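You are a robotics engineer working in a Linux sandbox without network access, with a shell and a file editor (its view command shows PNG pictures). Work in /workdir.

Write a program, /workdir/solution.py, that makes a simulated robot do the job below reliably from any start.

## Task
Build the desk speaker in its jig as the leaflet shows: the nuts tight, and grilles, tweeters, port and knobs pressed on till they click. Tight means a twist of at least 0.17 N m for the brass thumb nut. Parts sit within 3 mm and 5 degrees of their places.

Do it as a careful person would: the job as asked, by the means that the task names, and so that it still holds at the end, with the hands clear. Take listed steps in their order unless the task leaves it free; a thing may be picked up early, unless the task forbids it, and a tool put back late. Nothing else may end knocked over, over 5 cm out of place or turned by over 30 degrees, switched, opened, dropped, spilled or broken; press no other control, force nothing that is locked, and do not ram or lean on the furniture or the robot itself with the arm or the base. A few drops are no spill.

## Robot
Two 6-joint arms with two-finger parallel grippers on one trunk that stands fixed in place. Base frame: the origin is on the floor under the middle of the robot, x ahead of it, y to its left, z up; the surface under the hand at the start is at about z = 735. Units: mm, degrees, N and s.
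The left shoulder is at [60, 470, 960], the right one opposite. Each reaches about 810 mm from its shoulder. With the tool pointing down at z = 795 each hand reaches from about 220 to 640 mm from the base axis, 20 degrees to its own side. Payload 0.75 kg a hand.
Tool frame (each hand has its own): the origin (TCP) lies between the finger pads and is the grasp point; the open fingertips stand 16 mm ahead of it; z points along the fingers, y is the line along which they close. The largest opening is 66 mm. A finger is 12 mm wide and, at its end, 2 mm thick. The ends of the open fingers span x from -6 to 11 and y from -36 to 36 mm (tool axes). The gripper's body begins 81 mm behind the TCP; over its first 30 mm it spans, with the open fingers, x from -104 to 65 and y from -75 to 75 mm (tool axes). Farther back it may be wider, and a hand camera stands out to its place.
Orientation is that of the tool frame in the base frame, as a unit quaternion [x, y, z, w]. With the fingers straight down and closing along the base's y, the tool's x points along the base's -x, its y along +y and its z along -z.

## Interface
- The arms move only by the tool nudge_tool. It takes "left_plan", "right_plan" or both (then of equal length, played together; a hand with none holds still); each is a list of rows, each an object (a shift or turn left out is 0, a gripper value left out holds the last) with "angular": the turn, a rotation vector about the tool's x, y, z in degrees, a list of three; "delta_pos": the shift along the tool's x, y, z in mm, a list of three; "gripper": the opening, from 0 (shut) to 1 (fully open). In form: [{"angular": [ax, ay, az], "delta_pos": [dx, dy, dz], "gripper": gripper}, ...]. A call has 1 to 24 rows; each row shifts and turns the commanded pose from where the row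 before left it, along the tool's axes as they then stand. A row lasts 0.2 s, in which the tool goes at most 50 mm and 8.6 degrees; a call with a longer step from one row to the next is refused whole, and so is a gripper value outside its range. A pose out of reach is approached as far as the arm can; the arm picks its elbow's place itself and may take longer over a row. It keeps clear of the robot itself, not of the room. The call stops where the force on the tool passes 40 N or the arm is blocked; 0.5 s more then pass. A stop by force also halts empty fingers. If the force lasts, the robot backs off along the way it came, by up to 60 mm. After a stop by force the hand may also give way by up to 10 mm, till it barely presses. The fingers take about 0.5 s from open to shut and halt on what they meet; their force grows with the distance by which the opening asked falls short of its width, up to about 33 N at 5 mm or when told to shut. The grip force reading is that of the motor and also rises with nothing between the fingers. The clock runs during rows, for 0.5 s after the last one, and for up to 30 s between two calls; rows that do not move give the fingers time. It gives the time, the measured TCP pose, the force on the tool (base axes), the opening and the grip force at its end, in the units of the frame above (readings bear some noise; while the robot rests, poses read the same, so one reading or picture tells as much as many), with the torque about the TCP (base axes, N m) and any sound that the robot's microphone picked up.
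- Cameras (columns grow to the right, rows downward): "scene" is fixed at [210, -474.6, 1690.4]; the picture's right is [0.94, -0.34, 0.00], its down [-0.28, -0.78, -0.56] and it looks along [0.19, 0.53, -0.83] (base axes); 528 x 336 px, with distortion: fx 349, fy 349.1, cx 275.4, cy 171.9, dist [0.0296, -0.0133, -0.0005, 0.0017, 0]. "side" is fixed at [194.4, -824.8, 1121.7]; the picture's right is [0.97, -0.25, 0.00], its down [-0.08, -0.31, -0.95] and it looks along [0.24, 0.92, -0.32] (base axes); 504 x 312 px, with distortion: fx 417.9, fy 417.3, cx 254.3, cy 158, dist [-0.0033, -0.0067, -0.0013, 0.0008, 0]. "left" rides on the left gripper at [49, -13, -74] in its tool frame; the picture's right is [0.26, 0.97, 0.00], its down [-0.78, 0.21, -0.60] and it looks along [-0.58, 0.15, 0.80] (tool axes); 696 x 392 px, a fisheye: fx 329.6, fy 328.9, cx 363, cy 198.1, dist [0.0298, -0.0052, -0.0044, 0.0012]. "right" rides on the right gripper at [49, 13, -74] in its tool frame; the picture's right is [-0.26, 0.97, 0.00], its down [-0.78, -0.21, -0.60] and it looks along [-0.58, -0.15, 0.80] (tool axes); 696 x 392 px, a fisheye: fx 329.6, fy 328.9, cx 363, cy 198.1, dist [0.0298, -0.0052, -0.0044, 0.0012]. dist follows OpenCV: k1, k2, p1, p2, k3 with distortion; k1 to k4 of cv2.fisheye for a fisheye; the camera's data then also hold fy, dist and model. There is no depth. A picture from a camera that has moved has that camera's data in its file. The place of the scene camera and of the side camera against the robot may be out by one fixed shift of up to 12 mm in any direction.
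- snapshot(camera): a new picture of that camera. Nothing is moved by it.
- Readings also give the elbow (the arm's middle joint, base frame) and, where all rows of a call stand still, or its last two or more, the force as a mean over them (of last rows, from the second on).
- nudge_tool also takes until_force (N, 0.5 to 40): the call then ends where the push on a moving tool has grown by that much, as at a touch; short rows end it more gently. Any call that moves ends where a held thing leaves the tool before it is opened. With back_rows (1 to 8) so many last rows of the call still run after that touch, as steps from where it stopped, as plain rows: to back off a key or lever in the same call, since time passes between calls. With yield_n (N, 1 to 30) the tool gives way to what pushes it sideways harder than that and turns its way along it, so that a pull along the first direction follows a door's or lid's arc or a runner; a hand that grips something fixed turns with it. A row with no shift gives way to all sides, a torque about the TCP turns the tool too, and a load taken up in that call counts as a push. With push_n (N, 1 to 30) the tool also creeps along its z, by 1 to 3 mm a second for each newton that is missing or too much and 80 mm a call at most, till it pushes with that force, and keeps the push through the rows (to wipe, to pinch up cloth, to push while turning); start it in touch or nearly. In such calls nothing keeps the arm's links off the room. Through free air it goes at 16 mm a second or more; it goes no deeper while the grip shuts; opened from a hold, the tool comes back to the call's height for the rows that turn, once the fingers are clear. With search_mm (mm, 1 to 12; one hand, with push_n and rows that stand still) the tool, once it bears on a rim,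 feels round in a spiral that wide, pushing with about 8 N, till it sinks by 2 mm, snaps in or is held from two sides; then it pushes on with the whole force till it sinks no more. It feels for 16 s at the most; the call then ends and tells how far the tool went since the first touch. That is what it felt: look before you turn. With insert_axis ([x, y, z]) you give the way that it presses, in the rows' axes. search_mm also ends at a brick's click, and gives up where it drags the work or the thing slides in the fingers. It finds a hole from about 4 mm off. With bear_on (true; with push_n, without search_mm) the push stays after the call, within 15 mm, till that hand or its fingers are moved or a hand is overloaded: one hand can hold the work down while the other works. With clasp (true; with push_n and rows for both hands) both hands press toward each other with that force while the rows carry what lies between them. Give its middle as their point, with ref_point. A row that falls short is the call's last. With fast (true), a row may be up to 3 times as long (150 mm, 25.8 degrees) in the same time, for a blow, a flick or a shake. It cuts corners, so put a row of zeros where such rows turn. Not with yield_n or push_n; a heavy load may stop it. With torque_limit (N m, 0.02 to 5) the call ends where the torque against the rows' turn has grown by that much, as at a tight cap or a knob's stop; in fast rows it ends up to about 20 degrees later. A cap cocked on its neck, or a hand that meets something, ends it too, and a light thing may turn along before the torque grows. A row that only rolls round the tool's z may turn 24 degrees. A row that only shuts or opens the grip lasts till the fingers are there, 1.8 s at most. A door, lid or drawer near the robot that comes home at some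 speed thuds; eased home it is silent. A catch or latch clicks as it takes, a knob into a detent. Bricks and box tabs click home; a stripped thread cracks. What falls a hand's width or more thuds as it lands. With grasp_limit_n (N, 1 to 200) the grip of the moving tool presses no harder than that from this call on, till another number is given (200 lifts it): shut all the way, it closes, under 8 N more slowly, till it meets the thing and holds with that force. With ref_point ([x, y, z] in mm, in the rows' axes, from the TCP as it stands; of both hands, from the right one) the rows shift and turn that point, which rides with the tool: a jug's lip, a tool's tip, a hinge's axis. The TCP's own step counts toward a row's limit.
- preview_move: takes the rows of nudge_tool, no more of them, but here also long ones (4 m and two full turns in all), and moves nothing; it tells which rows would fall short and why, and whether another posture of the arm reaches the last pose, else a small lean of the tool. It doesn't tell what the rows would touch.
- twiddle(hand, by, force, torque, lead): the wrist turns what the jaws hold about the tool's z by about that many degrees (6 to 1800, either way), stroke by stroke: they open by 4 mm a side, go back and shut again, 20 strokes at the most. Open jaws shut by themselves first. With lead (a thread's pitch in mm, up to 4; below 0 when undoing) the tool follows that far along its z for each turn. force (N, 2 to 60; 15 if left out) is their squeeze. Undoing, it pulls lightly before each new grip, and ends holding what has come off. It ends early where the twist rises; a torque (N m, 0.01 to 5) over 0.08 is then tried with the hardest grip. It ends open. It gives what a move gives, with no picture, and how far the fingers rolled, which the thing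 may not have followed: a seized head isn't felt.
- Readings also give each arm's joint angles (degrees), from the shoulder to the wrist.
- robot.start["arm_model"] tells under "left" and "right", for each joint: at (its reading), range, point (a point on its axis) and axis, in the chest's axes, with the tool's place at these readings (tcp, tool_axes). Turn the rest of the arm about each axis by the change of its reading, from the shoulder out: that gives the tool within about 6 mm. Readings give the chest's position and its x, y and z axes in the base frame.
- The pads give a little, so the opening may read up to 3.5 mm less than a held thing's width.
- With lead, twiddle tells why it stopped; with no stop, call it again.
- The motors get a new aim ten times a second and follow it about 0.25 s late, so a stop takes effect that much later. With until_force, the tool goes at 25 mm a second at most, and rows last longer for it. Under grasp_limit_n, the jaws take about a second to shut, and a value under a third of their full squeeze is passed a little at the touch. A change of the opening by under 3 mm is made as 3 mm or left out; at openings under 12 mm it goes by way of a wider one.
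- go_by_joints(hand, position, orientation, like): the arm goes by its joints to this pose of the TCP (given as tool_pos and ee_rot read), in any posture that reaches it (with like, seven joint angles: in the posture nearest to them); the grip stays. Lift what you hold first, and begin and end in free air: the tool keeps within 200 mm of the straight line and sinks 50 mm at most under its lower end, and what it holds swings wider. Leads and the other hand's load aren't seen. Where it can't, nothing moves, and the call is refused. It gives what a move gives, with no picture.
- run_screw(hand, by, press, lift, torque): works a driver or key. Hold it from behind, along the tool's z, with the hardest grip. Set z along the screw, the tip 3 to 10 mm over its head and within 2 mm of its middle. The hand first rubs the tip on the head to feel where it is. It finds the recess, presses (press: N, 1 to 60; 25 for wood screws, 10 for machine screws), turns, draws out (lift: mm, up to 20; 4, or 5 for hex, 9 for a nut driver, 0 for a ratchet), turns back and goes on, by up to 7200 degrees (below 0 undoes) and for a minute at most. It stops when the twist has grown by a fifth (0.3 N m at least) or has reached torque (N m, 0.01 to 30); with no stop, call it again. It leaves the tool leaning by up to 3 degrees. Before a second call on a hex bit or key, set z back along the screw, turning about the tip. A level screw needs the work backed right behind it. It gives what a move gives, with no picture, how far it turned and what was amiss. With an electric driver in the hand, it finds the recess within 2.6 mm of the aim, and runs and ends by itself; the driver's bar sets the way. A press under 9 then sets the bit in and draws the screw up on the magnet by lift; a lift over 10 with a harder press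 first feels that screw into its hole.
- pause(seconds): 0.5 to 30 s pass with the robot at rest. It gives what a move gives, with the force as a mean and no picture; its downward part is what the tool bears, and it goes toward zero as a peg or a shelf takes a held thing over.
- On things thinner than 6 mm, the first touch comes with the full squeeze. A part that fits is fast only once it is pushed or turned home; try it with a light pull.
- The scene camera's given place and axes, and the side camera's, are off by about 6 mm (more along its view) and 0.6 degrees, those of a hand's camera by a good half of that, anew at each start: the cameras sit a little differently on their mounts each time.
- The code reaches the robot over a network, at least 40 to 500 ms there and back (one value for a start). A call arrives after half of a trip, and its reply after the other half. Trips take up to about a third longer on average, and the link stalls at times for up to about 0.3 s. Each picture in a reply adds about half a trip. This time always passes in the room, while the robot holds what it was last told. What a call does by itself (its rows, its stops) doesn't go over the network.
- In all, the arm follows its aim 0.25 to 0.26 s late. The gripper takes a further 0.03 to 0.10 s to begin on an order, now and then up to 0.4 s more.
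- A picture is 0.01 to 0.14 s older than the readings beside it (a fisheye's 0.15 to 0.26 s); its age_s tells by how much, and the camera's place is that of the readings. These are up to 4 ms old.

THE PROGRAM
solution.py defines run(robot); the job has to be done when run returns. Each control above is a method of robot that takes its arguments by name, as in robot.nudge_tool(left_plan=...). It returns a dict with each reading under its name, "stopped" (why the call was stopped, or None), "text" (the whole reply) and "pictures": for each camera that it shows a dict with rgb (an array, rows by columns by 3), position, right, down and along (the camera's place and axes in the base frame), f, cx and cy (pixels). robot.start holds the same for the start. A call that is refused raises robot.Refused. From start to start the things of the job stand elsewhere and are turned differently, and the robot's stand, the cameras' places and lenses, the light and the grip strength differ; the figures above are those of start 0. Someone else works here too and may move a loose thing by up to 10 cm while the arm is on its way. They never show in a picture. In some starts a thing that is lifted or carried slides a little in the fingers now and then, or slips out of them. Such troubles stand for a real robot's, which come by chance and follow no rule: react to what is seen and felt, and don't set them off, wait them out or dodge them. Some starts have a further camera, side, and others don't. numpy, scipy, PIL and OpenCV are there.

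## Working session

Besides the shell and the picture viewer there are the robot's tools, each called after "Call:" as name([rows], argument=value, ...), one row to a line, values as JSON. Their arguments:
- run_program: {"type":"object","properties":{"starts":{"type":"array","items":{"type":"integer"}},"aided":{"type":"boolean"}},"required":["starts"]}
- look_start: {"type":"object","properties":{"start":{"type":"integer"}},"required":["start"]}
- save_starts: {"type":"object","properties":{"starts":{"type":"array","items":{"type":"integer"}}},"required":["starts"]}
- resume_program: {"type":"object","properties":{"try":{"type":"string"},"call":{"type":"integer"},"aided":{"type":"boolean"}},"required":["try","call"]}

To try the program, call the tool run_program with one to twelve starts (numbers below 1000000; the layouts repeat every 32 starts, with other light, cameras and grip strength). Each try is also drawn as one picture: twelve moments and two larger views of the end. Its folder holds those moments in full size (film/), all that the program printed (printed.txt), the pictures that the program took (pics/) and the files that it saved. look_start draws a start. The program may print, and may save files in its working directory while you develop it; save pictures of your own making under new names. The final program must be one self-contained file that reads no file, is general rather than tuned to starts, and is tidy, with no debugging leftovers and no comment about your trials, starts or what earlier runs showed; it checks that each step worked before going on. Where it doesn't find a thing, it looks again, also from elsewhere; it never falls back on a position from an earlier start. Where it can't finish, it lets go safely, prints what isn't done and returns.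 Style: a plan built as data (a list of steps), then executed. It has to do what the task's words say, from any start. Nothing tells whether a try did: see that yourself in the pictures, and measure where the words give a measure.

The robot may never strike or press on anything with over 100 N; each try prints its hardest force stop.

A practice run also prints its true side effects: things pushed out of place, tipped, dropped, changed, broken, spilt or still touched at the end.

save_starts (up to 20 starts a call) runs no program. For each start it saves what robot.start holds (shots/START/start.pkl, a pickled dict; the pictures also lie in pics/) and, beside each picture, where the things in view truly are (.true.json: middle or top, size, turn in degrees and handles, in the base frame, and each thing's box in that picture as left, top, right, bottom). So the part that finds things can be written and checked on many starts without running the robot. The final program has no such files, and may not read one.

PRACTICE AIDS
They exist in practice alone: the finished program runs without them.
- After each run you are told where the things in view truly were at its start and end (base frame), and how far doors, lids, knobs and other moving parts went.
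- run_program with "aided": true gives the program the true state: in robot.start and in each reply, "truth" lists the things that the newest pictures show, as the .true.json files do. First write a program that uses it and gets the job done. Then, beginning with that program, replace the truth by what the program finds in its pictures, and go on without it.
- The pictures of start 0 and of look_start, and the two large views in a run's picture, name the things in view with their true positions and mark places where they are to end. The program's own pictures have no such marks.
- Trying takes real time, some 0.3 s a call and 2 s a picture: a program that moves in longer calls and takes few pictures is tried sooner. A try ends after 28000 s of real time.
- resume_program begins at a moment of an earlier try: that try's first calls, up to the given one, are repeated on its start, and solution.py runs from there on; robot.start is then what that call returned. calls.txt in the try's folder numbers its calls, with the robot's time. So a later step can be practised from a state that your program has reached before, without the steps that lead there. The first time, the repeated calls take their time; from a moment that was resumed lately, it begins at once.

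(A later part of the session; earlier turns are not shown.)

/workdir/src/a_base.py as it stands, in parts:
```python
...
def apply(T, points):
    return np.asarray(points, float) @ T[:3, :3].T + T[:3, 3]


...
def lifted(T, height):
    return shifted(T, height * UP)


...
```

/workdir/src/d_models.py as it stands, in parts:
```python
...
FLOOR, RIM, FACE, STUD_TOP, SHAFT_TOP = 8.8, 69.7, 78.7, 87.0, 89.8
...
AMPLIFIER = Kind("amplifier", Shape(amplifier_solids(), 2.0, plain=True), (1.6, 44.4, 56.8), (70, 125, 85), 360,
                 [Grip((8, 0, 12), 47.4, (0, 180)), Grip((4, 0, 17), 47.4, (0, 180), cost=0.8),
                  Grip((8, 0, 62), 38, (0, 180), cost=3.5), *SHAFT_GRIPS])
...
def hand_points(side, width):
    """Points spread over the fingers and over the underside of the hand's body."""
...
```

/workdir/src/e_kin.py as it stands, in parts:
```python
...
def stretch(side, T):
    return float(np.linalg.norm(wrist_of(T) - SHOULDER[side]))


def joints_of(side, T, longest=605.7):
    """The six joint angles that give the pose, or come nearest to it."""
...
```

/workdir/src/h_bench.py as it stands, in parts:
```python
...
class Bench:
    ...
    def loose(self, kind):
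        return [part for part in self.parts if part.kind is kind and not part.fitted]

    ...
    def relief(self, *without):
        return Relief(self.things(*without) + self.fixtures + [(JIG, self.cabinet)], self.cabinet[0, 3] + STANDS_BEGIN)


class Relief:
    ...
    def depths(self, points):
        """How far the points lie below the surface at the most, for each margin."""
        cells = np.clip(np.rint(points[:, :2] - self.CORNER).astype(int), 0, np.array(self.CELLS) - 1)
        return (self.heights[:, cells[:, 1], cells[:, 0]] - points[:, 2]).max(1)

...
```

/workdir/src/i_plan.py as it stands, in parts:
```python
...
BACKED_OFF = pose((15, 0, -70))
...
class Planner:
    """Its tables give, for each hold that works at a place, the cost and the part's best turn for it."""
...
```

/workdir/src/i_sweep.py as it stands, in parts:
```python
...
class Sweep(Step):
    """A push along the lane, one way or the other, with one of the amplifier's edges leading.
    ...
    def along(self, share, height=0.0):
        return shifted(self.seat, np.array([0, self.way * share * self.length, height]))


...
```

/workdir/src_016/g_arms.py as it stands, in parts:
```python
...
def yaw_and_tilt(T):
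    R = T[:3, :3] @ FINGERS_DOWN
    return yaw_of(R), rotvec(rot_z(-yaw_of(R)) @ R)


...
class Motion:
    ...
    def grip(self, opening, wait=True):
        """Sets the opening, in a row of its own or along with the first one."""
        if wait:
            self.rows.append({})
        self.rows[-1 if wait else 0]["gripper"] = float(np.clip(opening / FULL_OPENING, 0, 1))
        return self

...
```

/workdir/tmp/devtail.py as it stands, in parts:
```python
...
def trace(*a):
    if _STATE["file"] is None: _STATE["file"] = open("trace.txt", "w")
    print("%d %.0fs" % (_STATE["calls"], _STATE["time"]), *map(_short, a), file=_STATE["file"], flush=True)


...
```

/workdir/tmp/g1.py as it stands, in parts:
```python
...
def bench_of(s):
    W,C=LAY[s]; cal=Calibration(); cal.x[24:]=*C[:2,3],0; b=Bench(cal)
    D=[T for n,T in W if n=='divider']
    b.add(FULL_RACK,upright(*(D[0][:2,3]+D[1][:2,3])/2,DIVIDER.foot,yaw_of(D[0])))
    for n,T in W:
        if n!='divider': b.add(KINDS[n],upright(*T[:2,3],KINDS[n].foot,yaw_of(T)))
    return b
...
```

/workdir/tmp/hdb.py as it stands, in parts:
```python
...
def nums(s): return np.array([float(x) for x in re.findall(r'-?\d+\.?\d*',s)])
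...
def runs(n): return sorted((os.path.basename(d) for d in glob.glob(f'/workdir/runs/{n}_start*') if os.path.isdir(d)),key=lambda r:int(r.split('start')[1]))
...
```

```bash
cd /workdir/tmp; cat > g4.py <<'EOF'
from g1 import *
s=int(sys.argv[1]); b=bench_of(s); C=b.cabinet
part=[p for p in b.parts if (p.T-C)[0,3]>92 and abs((p.T-C)[1,3])<100][0]
P=Planner(b,b.loose(AMPLIFIER)[0]); print(P.limits)
for yaw in (0,90,180,270):
    sw=Sweep(b,part,1,yaw); poses=[C@sw.along(x,-3) for x in np.linspace(0,1,20)]
    for h in P.holds:
        if h.side!='left' or h.grip.width>6 or h.pitch<38: continue
        U=[T@h.G for T in poses]; hy=yaw_and_tilt(U[0])[0]
        st=max(stretch('left',U[0]),stretch('left',lifted(U[0],RIM)))
        if -80<hy<10 and st<603:
            q=np.array([joints_of('left',u) for u in U+[lifted(U[0],RIM),U[0]@BACKED_OFF]])
            d=np.max([P.relief.depths(apply(u,hand_points('left',6))) for u in U],0).round()
            if q[:,1].max()<71 and d[0]<4: print(yaw,h.grip.point[1].round(),'hy %.0f p %d str %.0f lift %.1f bend %.0f roll %.0f'%(hy,h.pitch,st,q[:,1].max(),q[:,4].min(),np.abs(q[:,3]).max()),d)
EOF
python3 g4.py 19; python3 g4.py 13; python3 g4.py 20
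```

```text
{'left': (600.8262077411603, np.float64(68.6)), 'right': (600.8262077411603, np.float64(68.6))}
0 14.0 hy -30 p 50 str 595 lift 69.1 bend 5 roll 87 [-4. -4. -1.  9.]
90 14.0 hy -45 p 46 str 593 lift 66.5 bend 19 roll 65 [-11.  -3.  -1.   2.]
90 14.0 hy -45 p 50 str 582 lift 64.0 bend 12 roll 81 [0. 0. 2. 9.]
90 13.0 hy -30 p 46 str 594 lift 66.9 bend 8 roll 56 [-11.  -3.  -1.   4.]
90 13.0 hy -30 p 50 str 583 lift 64.4 bend 3 roll 106 [-4.  0.  2.  6.]
90 13.0 hy -15 p 50 str 597 lift 70.1 bend 8 roll 105 [-0. -0.  2.  6.]
180 -14.0 hy -45 p 46 str 593 lift 66.6 bend 19 roll 64 [-11.  -3.  -3.   3.]
180 -14.0 hy -45 p 50 str 582 lift 64.1 bend 12 roll 81 [-4.  0.  2.  9.]
180 -14.0 hy -30 p 46 str 594 lift 67.0 bend 8 roll 56 [-11.  -3.  -1.   2.]
180 -14.0 hy -30 p 50 str 583 lift 64.4 bend 3 roll 104 [0. 0. 2. 6.]
180 -15.0 hy -15 p 50 str 597 lift 70.1 bend 8 roll 105 [-4. -0.  2.  4.]
270 -14.0 hy -45 p 50 str 591 lift 67.5 bend 13 roll 80 [-4. -4.  2.  9.]
270 -13.0 hy -30 p 50 str 593 lift 68.3 bend 3 roll 103 [-0.  0.  2.  6.]
{'left': (600.8262077411603, np.float64(68.6)), 'right': (600.8262077411603, np.float64(68.6))}
0 14.0 hy -45 p 46 str 601 lift 70.5 bend 21 roll 65 [3. 3. 4. 5.]
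0 14.0 hy -30 p 46 str 601 lift 70.5 bend 10 roll 68 [-6. -6. -6.  3.]
0 14.0 hy -30 p 50 str 590 lift 66.9 bend 5 roll 95 [-4. -1. -1.  9.]
90 14.0 hy -45 p 42 str 600 lift 68.2 bend 24 roll 56 [-14. -11.  -4.  -1.]
90 14.0 hy -45 p 46 str 588 lift 64.6 bend 19 roll 69 [-11.  -8.  -1.   4.]
90 14.0 hy -45 p 50 str 577 lift 62.5 bend 12 roll 83 [-4. -4.  2.  9.]
90 13.0 hy -30 p 42 str 600 lift 68.5 bend 13 roll 51 [-14. -10.  -4.   1.]
90 13.0 hy -30 p 46 str 588 lift 64.9 bend 8 roll 78 [-11.  -6.  -1.   4.]
90 13.0 hy -30 p 50 str 577 lift 62.7 bend 3 roll 108 [-4. -1.  2.  6.]
90 13.0 hy -15 p 46 str 601 lift 70.7 bend 2 roll 71 [-11.  -6.  -3.   2.]
90 13.0 hy -15 p 50 str 592 lift 67.6 bend 6 roll 165 [-4. -0.  2.  6.]
180 -14.0 hy -45 p 42 str 600 lift 68.4 bend 24 roll 56 [-16. -14.  -6.  -1.]
180 -14.0 hy -45 p 46 str 588 lift 64.8 bend 19 roll 69 [-11. -11.  -3.   3.]
180 -14.0 hy -45 p 50 str 577 lift 62.6 bend 12 roll 82 [-4. -4.  0.  9.]
180 -14.0 hy -30 p 42 str 601 lift 68.6 bend 13 roll 51 [-10.  -8.  -6.  -1.]
180 -14.0 hy -30 p 46 str 589 lift 65.0 bend 8 roll 77 [-6. -6. -3.  2.]
180 -14.0 hy -30 p 50 str 578 lift 62.8 bend 3 roll 106 [-1. -1.  0.  4.]
180 -15.0 hy -15 p 46 str 601 lift 70.8 bend 1 roll 63 [-6. -4. -3.  2.]
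180 -15.0 hy -15 p 50 str 592 lift 67.6 bend 6 roll 167 [-0. -0.  2.  4.]
270 -14.0 hy -45 p 46 str 597 lift 68.6 bend 19 roll 69 [-11.  -3.  -1.   4.]
270 -14.0 hy -45 p 50 str 586 lift 65.6 bend 13 roll 83 [-4.  0.  2.  9.]
270 -13.0 hy -30 p 46 str 599 lift 69.3 bend 8 roll 76 [-11.  -3.  -1.   4.]
270 -13.0 hy -30 p 50 str 588 lift 66.2 bend 3 roll 108 [-4.  0.  2.  6.]
{'left': (600.8262077411603, np.float64(68.6)), 'right': (600.8262077411603, np.float64(68.6))}
0 14.0 hy -45 p 46 str 594 lift 67.2 bend 15 roll 76 [3. 3. 4. 5.]
0 14.0 hy -30 p 46 str 599 lift 69.2 bend 3 roll 91 [-6. -6. -6.  3.]
0 14.0 hy -30 p 50 str 588 lift 66.2 bend 2 roll 171 [-1. -1. -1.  9.]
90 14.0 hy -60 p 42 str 601 lift 68.9 bend 29 roll 60 [-4. -4. -4. -4.]
90 14.0 hy -45 p 42 str 595 lift 65.8 bend 16 roll 64 [-14.  -6.  -4.  -1.]
90 14.0 hy -45 p 46 str 583 lift 62.9 bend 12 roll 83 [-11.  -3.  -1.   4.]
90 14.0 hy -45 p 50 str 571 lift 61.0 bend 8 roll 101 [-4.  0.  2.  9.]
90 13.0 hy -30 p 42 str 599 lift 68.1 bend 6 roll 47 [-14.  -6.  -4.   1.]
90 13.0 hy -30 p 46 str 588 lift 64.7 bend 1 roll 115 [-3. -3. -1.  4.]
90 13.0 hy -30 p 50 str 577 lift 62.6 bend 4 roll 174 [0. 2. 4. 6.]
90 13.0 hy -15 p 50 str 596 lift 69.5 bend 13 roll 129 [-4.  0.  2.  6.]
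180 -13.0 hy -60 p 42 str 601 lift 69.1 bend 29 roll 59 [-4. -4. -4. -4.]
180 -14.0 hy -45 p 42 str 595 lift 65.9 bend 17 roll 64 [-16.  -8.  -6.  -1.]
180 -14.0 hy -45 p 46 str 583 lift 62.9 bend 13 roll 83 [-11. -11.  -3.   3.]
180 -14.0 hy -45 p 50 str 571 lift 61.0 bend 8 roll 100 [-4. -4.  0.  9.]
180 -14.0 hy -30 p 42 str 599 lift 68.0 bend 7 roll 47 [-10.  -8.  -6.  -1.]
180 -14.0 hy -30 p 46 str 588 lift 64.6 bend 1 roll 112 [-6. -6. -1.  2.]
180 -14.0 hy -30 p 50 str 577 lift 62.6 bend 4 roll 176 [-1. -1.  2.  4.]
180 -15.0 hy -15 p 50 str 596 lift 69.3 bend 13 roll 130 [-1. -0.  0.  4.]
270 -14.0 hy -45 p 46 str 594 lift 66.9 bend 12 roll 82 [-11.  -3.  -1.   4.]
270 -14.0 hy -45 p 50 str 582 lift 64.3 bend 9 roll 101 [0. 0. 2. 9.]
270 -13.0 hy -30 p 46 str 600 lift 69.8 bend 1 roll 113 [-3. -1. -1.  4.]
270 -13.0 hy -30 p 50 str 589 lift 66.6 bend 4 roll 176 [0. 2. 4. 6.]
```

```bash
cd /workdir/tmp; cat > t39.py <<'EOF'
from hdb import *
rows=[]
for r in runs('016'):
    if r[9:] in('14','22','28'): continue
    leg=None; first=False
    for l in open(f'/workdir/runs/{r}/trace.txt'):
        w=l.split()
        if len(w)<3: continue
        if w[2]=='LEG': leg=(w[3],w[6],int(w[7])); first=True
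        if w[2]=='host' and leg and first:
            n=nums(' '.join(w[3:])); rows.append((leg[2],leg[0],r[9:],w[0],*n)); first=False
for lo,hi in((-30,0),(1,16),(17,24),(25,32),(33,45)):
    a=np.array([x[4:] for x in rows if lo<=x[0]<=hi]); print(lo,hi,len(a),'share %.2f count %.0f'%(a[:,0].mean(),a[:,1].mean()),'mean',a[:,2:].mean(0),'sd',a[:,2:].std(0))
for x in rows:
    if x[0]>=28 or np.abs(x[6:9]).max()>4.5: print(x[:4],np.array(x[4:]))
EOF
python3 t39.py
```

```text
-30 0 114 share 0.55 count 194 mean [-0.53  0.11  0.48  0.02 -0.01  0.09] sd [3.23 2.34 1.24 0.34 0.27 0.48]
1 16 60 share 0.66 count 188 mean [-0.94 -0.19  0.36 -0.01 -0.03  0.05] sd [2.96 2.36 1.54 0.31 0.41 0.5 ]
17 24 26 share 0.66 count 223 mean [-0.08 -0.51  0.16  0.14  0.01  0.02] sd [2.45 2.13 1.16 0.42 0.35 0.52]
25 32 29 share 0.68 count 229 mean [-1.08 -0.76  0.68 -0.03 -0.09  0.1 ] sd [2.49 1.54 1.06 0.34 0.45 0.53]
33 45 7 share 0.54 count 100 mean [ 0.14 -1.51  1.05  0.03 -0.23 -0.2 ] sd [4.01 2.55 1.41 0.32 0.23 0.81]
(28, 'battery', '6', '30') [  0.84 493.     0.22  -0.28   0.32   0.08   0.37   0.11]
(32, 'amplifier', '6', '71') [  0.88 526.    -1.59  -2.45   0.61   0.08   0.02   0.14]
(32, 'nut', '6', '785') [  0.84 261.    -0.72  -1.1   -0.22   0.02  -0.12   0.03]
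(28, 'port', '6', '1013') [  0.88 247.    -0.62  -0.65   0.29  -0.02  -0.11  -0.18]
(32, 'knob', '6', '1095') [  0.85 100.    -2.33  -1.44   0.88  -0.19  -0.03  -0.03]
(32, 'knob', '8', '1084') [  0.78 101.    -0.16  -2.98   0.06  -0.29  -0.64  -0.23]
(28, 'nut', '11', '487') [  0.74 219.    -2.76  -0.47   0.03  -0.2    0.12   0.08]
(28, 'port', '11', '706') [  0.91 289.    -4.98   1.19   0.86  -0.12  -0.61   0.13]
(40, 'knob', '11', '882') [ 0.67 98.   -4.63  0.91  0.96  0.67  0.21  1.02]
(28, 'nut', '13', '513') [  0.82 356.    -0.04  -1.36  -0.03  -0.34  -0.29  -0.11]
(40, 'nut', '13', '675') [  0.82 240.     0.59  -1.38  -0.32  -0.48  -0.08  -0.26]
(32, 'driver', '13', '890') [  0.87 340.    -1.23  -1.87   0.4   -0.35  -0.3    0.04]
(32, 'grille', '13', '961') [  0.79 284.    -1.01  -1.86   0.47  -0.29  -0.28  -0.01]
(28, 'amplifier', '15', '120') [  0.83 463.    -4.96  -0.85   0.06  -0.47   0.31  -0.46]
(28, 'baffle', '15', '558') [ 0.64 59.   -3.13  2.41 -1.24  0.39  0.11  0.08]
(16, 'baffle', '15', '603') [ 0.48 55.    7.72  2.67  1.26  0.32 -2.04  0.88]
(0, 'baffle', '15', '630') [ 0.03  4.    4.82 -0.23  0.14 -0.01 -0.2   0.91]
(0, 'nut', '15', '746') [ 0.1  21.   -5.83 -4.75 -1.07 -0.23  0.07 -0.06]
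(0, 'nut', '15', '784') [ 0.14 51.   -5.6   6.27  1.46  0.07 -0.16  0.1 ]
(0, 'nut', '15', '822') [ 0.11 28.   -6.98  0.44 -0.42  0.52 -0.3  -0.72]
(0, 'nut', '15', '840') [ 0.11 48.   -4.89 -5.24 -0.98 -0.26  0.06  0.17]
(0, 'nut', '15', '971') [ 0.23 52.    9.43  1.94 -1.61 -0.48 -0.72  1.33]
(0, 'nut', '15', '990') [ 0.05 24.    5.53  0.65  0.59  0.02 -0.3   1.05]
(24, 'nut', '15', '1009') [ 0.05 22.   -5.18  1.88 -1.25  0.06 -0.24  0.12]
(24, 'nut', '15', '1028') [ 0.1  17.    0.38 -5.94 -3.13 -0.21  0.03  0.02]
(0, 'nut', '15', '1166') [ 0.07 20.   -1.75  8.35 -1.55  0.31  0.32  1.29]
(20, 'nut', '15', '1187') [ 0.05 19.   -5.48  3.91  0.08 -0.26  0.54  1.46]
(0, 'nut', '15', '1207') [ 0.06 16.   -5.28 -0.14  0.42  0.   -0.11 -0.71]
(28, 'nut', '15', '1227') [ 0.05 25.   -7.8   2.24  3.    0.25  0.67  0.47]
(28, 'nut', '15', '1266') [ 0.05 17.    4.63 -3.51 -0.95 -0.53 -0.49 -0.48]
(28, 'nut', '15', '1285') [ 0.09 39.   -2.62  1.5   3.4   1.04  0.5   1.35]
(40, 'nut', '15', '1310') [ 0.12 48.    7.38 -7.23  2.63  0.05 -0.5  -1.88]
(32, 'nut', '15', '1334') [ 0.08 40.   -0.86  1.68  1.35  0.82  0.01  0.65]
(28, 'nut', '15', '1354') [ 0.04 17.    3.94 -2.65  0.36  0.22 -0.26 -0.74]
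(40, 'nut', '15', '1380') [ 0.11 33.    4.08  1.01  3.37 -0.05 -0.34 -0.31]
(20, 'nut', '15', '1403') [ 0.07 25.    7.6  -0.25 -0.96 -0.41 -0.5  -1.73]
(0, 'driver', '15', '1462') [ 0.09 41.   -8.22 -2.44 -1.74 -0.26  0.43  0.21]
(0, 'driver', '15', '1483') [ 0.08 51.   -6.79  4.14 -3.42  0.67  0.52 -0.66]
(0, 'driver', '15', '1504') [  0.09  42.   -11.3   -3.41  -0.76  -0.06   0.49   1.22]
(0, 'driver', '15', '1525') [ 0.08 43.    9.45  3.13  0.37  0.12 -0.7   1.65]
(0, 'driver', '15', '1547') [ 0.06 27.    6.26  2.29  0.39  0.14 -0.55 -0.25]
(0, 'driver', '15', '1571') [ 0.1  53.   -4.57  0.34 -0.31 -0.31  0.22 -2.3 ]
(0, 'driver', '15', '1593') [ 0.08 42.   -0.98  5.4   1.52  0.28 -0.09  0.11]
(16, 'driver', '15', '1614') [  0.06  24.   -11.8    0.24  -1.42   0.08   0.57  -0.8 ]
(16, 'driver', '15', '1635') [ 0.14 42.   -5.09 -2.2  -3.33 -0.2   0.79  0.23]
(16, 'driver', '15', '1693') [ 0.06 26.   -0.08  7.62 -0.45  0.42  0.21  0.59]
(16, 'driver', '15', '1716') [ 0.1  65.   -3.26  8.11  4.    1.45  0.19  1.71]
(16, 'driver', '15', '1739') [ 0.08 34.    3.36 -4.52  1.31 -0.58 -0.14 -0.44]
(16, 'driver', '15', '1763') [ 0.09 37.   -8.04 -0.96 -2.08  0.05  0.62 -0.03]
(0, 'grille', '15', '1801') [ 0.06 34.   -3.91  8.4  -0.04  0.5   0.28  0.88]
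(0, 'grille', '15', '1821') [ 0.11 46.   -8.24 -2.38 -3.84 -0.41  0.62 -0.3 ]
(0, 'grille', '15', '1841') [ 0.08 47.   -6.51  4.26 -1.74  0.21  0.76  0.45]
(0, 'grille', '15', '1861') [ 0.07 30.   -7.59 -1.19 -1.97 -0.09  0.43  1.01]
(0, 'grille', '15', '1883') [ 0.1  44.    5.37 -4.    1.58 -0.63 -0.39  0.65]
(0, 'grille', '15', '1904') [ 0.09 21.    6.59 -4.31 -2.13 -0.32 -0.54 -0.02]
(0, 'grille', '15', '1925') [ 0.11 51.    2.02 -7.23  3.86 -1.72 -0.26  0.17]
(0, 'grille', '15', '1946') [ 0.07 39.   -6.19 -6.25 -2.32 -0.29  0.39 -1.14]
(16, 'grille', '15', '1989') [ 0.08 40.    2.04  4.65  0.5   0.1  -0.15  1.08]
(16, 'grille', '15', '2031') [  0.09  34.   -11.6   -7.42  -5.28  -0.79   0.57  -1.71]
(32, 'port', '20', '667') [  0.81 147.     1.39  -1.08  -0.95  -0.23  -0.23  -0.08]
(40, 'knob', '20', '901') [ 0.7  97.   -0.4  -1.49 -0.61 -0.15 -0.15 -0.16]
(28, 'amplifier', '29', '57') [  0.89 513.    -1.07  -0.07   0.38   0.08   0.11  -0.11]
(32, 'knob', '29', '856') [ 0.46 54.   -0.61 -0.19  2.04 -0.29 -1.82  2.11]
(28, 'knob', '29', '879') [ 0.77 81.    1.47  0.18  1.51 -0.18  0.31 -0.27]
(28, 'battery', '30', '29') [  0.78 542.     0.43   1.08   1.13   0.17   0.34  -0.04]
(32, 'amplifier', '30', '76') [  0.91 564.    -1.01  -0.35   0.45  -0.2    0.11   0.09]
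(28, 'nut', '30', '246') [  0.75 177.     1.64  -2.35   0.93  -0.14  -0.04   0.31]
(32, 'nut', '30', '581') [  0.78 202.    -1.96  -2.03   0.53  -0.09  -0.07   0.02]
(28, 'port', '30', '801') [  0.9  257.    -2.46  -1.17   1.37   0.1   -0.26   0.1 ]
(40, 'knob', '30', '931') [ 0.65 75.   -2.26 -0.71  1.36  0.05 -0.32 -0.11]
(32, 'knob', '30', '954') [ 0.74 54.   -3.33 -1.73  2.55 -0.01  0.01 -0.16]
(32, 'nut', '31', '498') [  0.83 166.     0.15  -1.86   0.04  -0.09  -0.    -0.04]
(40, 'tweeter', '31', '950') [  0.7  108.    -3.8   -1.66  -0.05   0.14  -0.46   0.28]
```

```bash
cd /workdir; ls src tmp | head -150; wc -l src/*
```

```text
src:
a_base.py
b_shape.py
c_view.py
d_models.py
e_kin.py
f_find.py
g_arms.py
h_bench.py
i_plan.py
i_sweep.py
j_move.py
k_hand.py
l_work.py
m_run.py

tmp:
a.png
b.png
build.py
cs.sh
ct.py
d1.py
d2.py
d3.py
d4.py
db016.pkl
det0.pkl
det2.pkl
dev.py
devtail.py
dims.py
div.pkl
e15.py
e15b.py
e15c.py
e15d.py
e30.py
e31.py
ed.py
f1.py
f2.py
fing.py
fits.pkl
fitsdb.py
fr.py
fr2.py
fs1.py
g1.py
g2.py
g3.py
g4.py
geo.py
hdb.py
j1.py
j2.py
j3.py
j4.py
j5.py
ke.py
kin.py
l2.py
lay.pkl
lay.py
lg.py
m0.png
m1.png
med_left.png
med_right.png
mock.py
mont.py
n1.pkl
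n1.py
n2.py
n3.py
n4.py
n5.py
new.txt
o1.txt
o2.txt
obl.py
obl_driver.pkl
obl_grille.pkl
obl_knob.pkl
obl_nut.pkl
obl_port.pkl
obl_tweeter.pkl
old.txt
ov.py
p1.py
pad.pkl
pad1.py
pad2.py
pad3.py
plot.py
pm.py
pm2.py
pm3.py
pnp0.py
q1.py
q2.py
q3.py
q4.py
q5.py
q6.py
q7.py
r1.py
r2.py
r3.py
r4.py
r5.py
r6.py
r7.py
rect039.png
rect044.png
replay.py
s0_left.png
s0_right.png
s0_scene.png
s0_side.png
sv.pkl
t1.py
t15.py
t16.py
t17.py
t18.py
t19.py
t2.py
t20.py
t21.py
t22.py
t23.py
t24.py
t25.py
t26.py
t27.py
t28.py
t29.py
t3.py
t30.py
t31.py
t32.py
t33.py
t34.py
t35.py
t36.py
t37.py
t38.py
t39.py
t4.py
   103 src/a_base.py
   169 src/b_shape.py
   157 src/c_view.py
   203 src/d_models.py
   166 src/e_kin.py
    90 src/f_find.py
   266 src/g_arms.py
   209 src/h_bench.py
   180 src/i_plan.py
    81 src/i_sweep.py
   220 src/j_move.py
   212 src/k_hand.py
   285 src/l_work.py
    43 src/m_run.py
  2384 total
```

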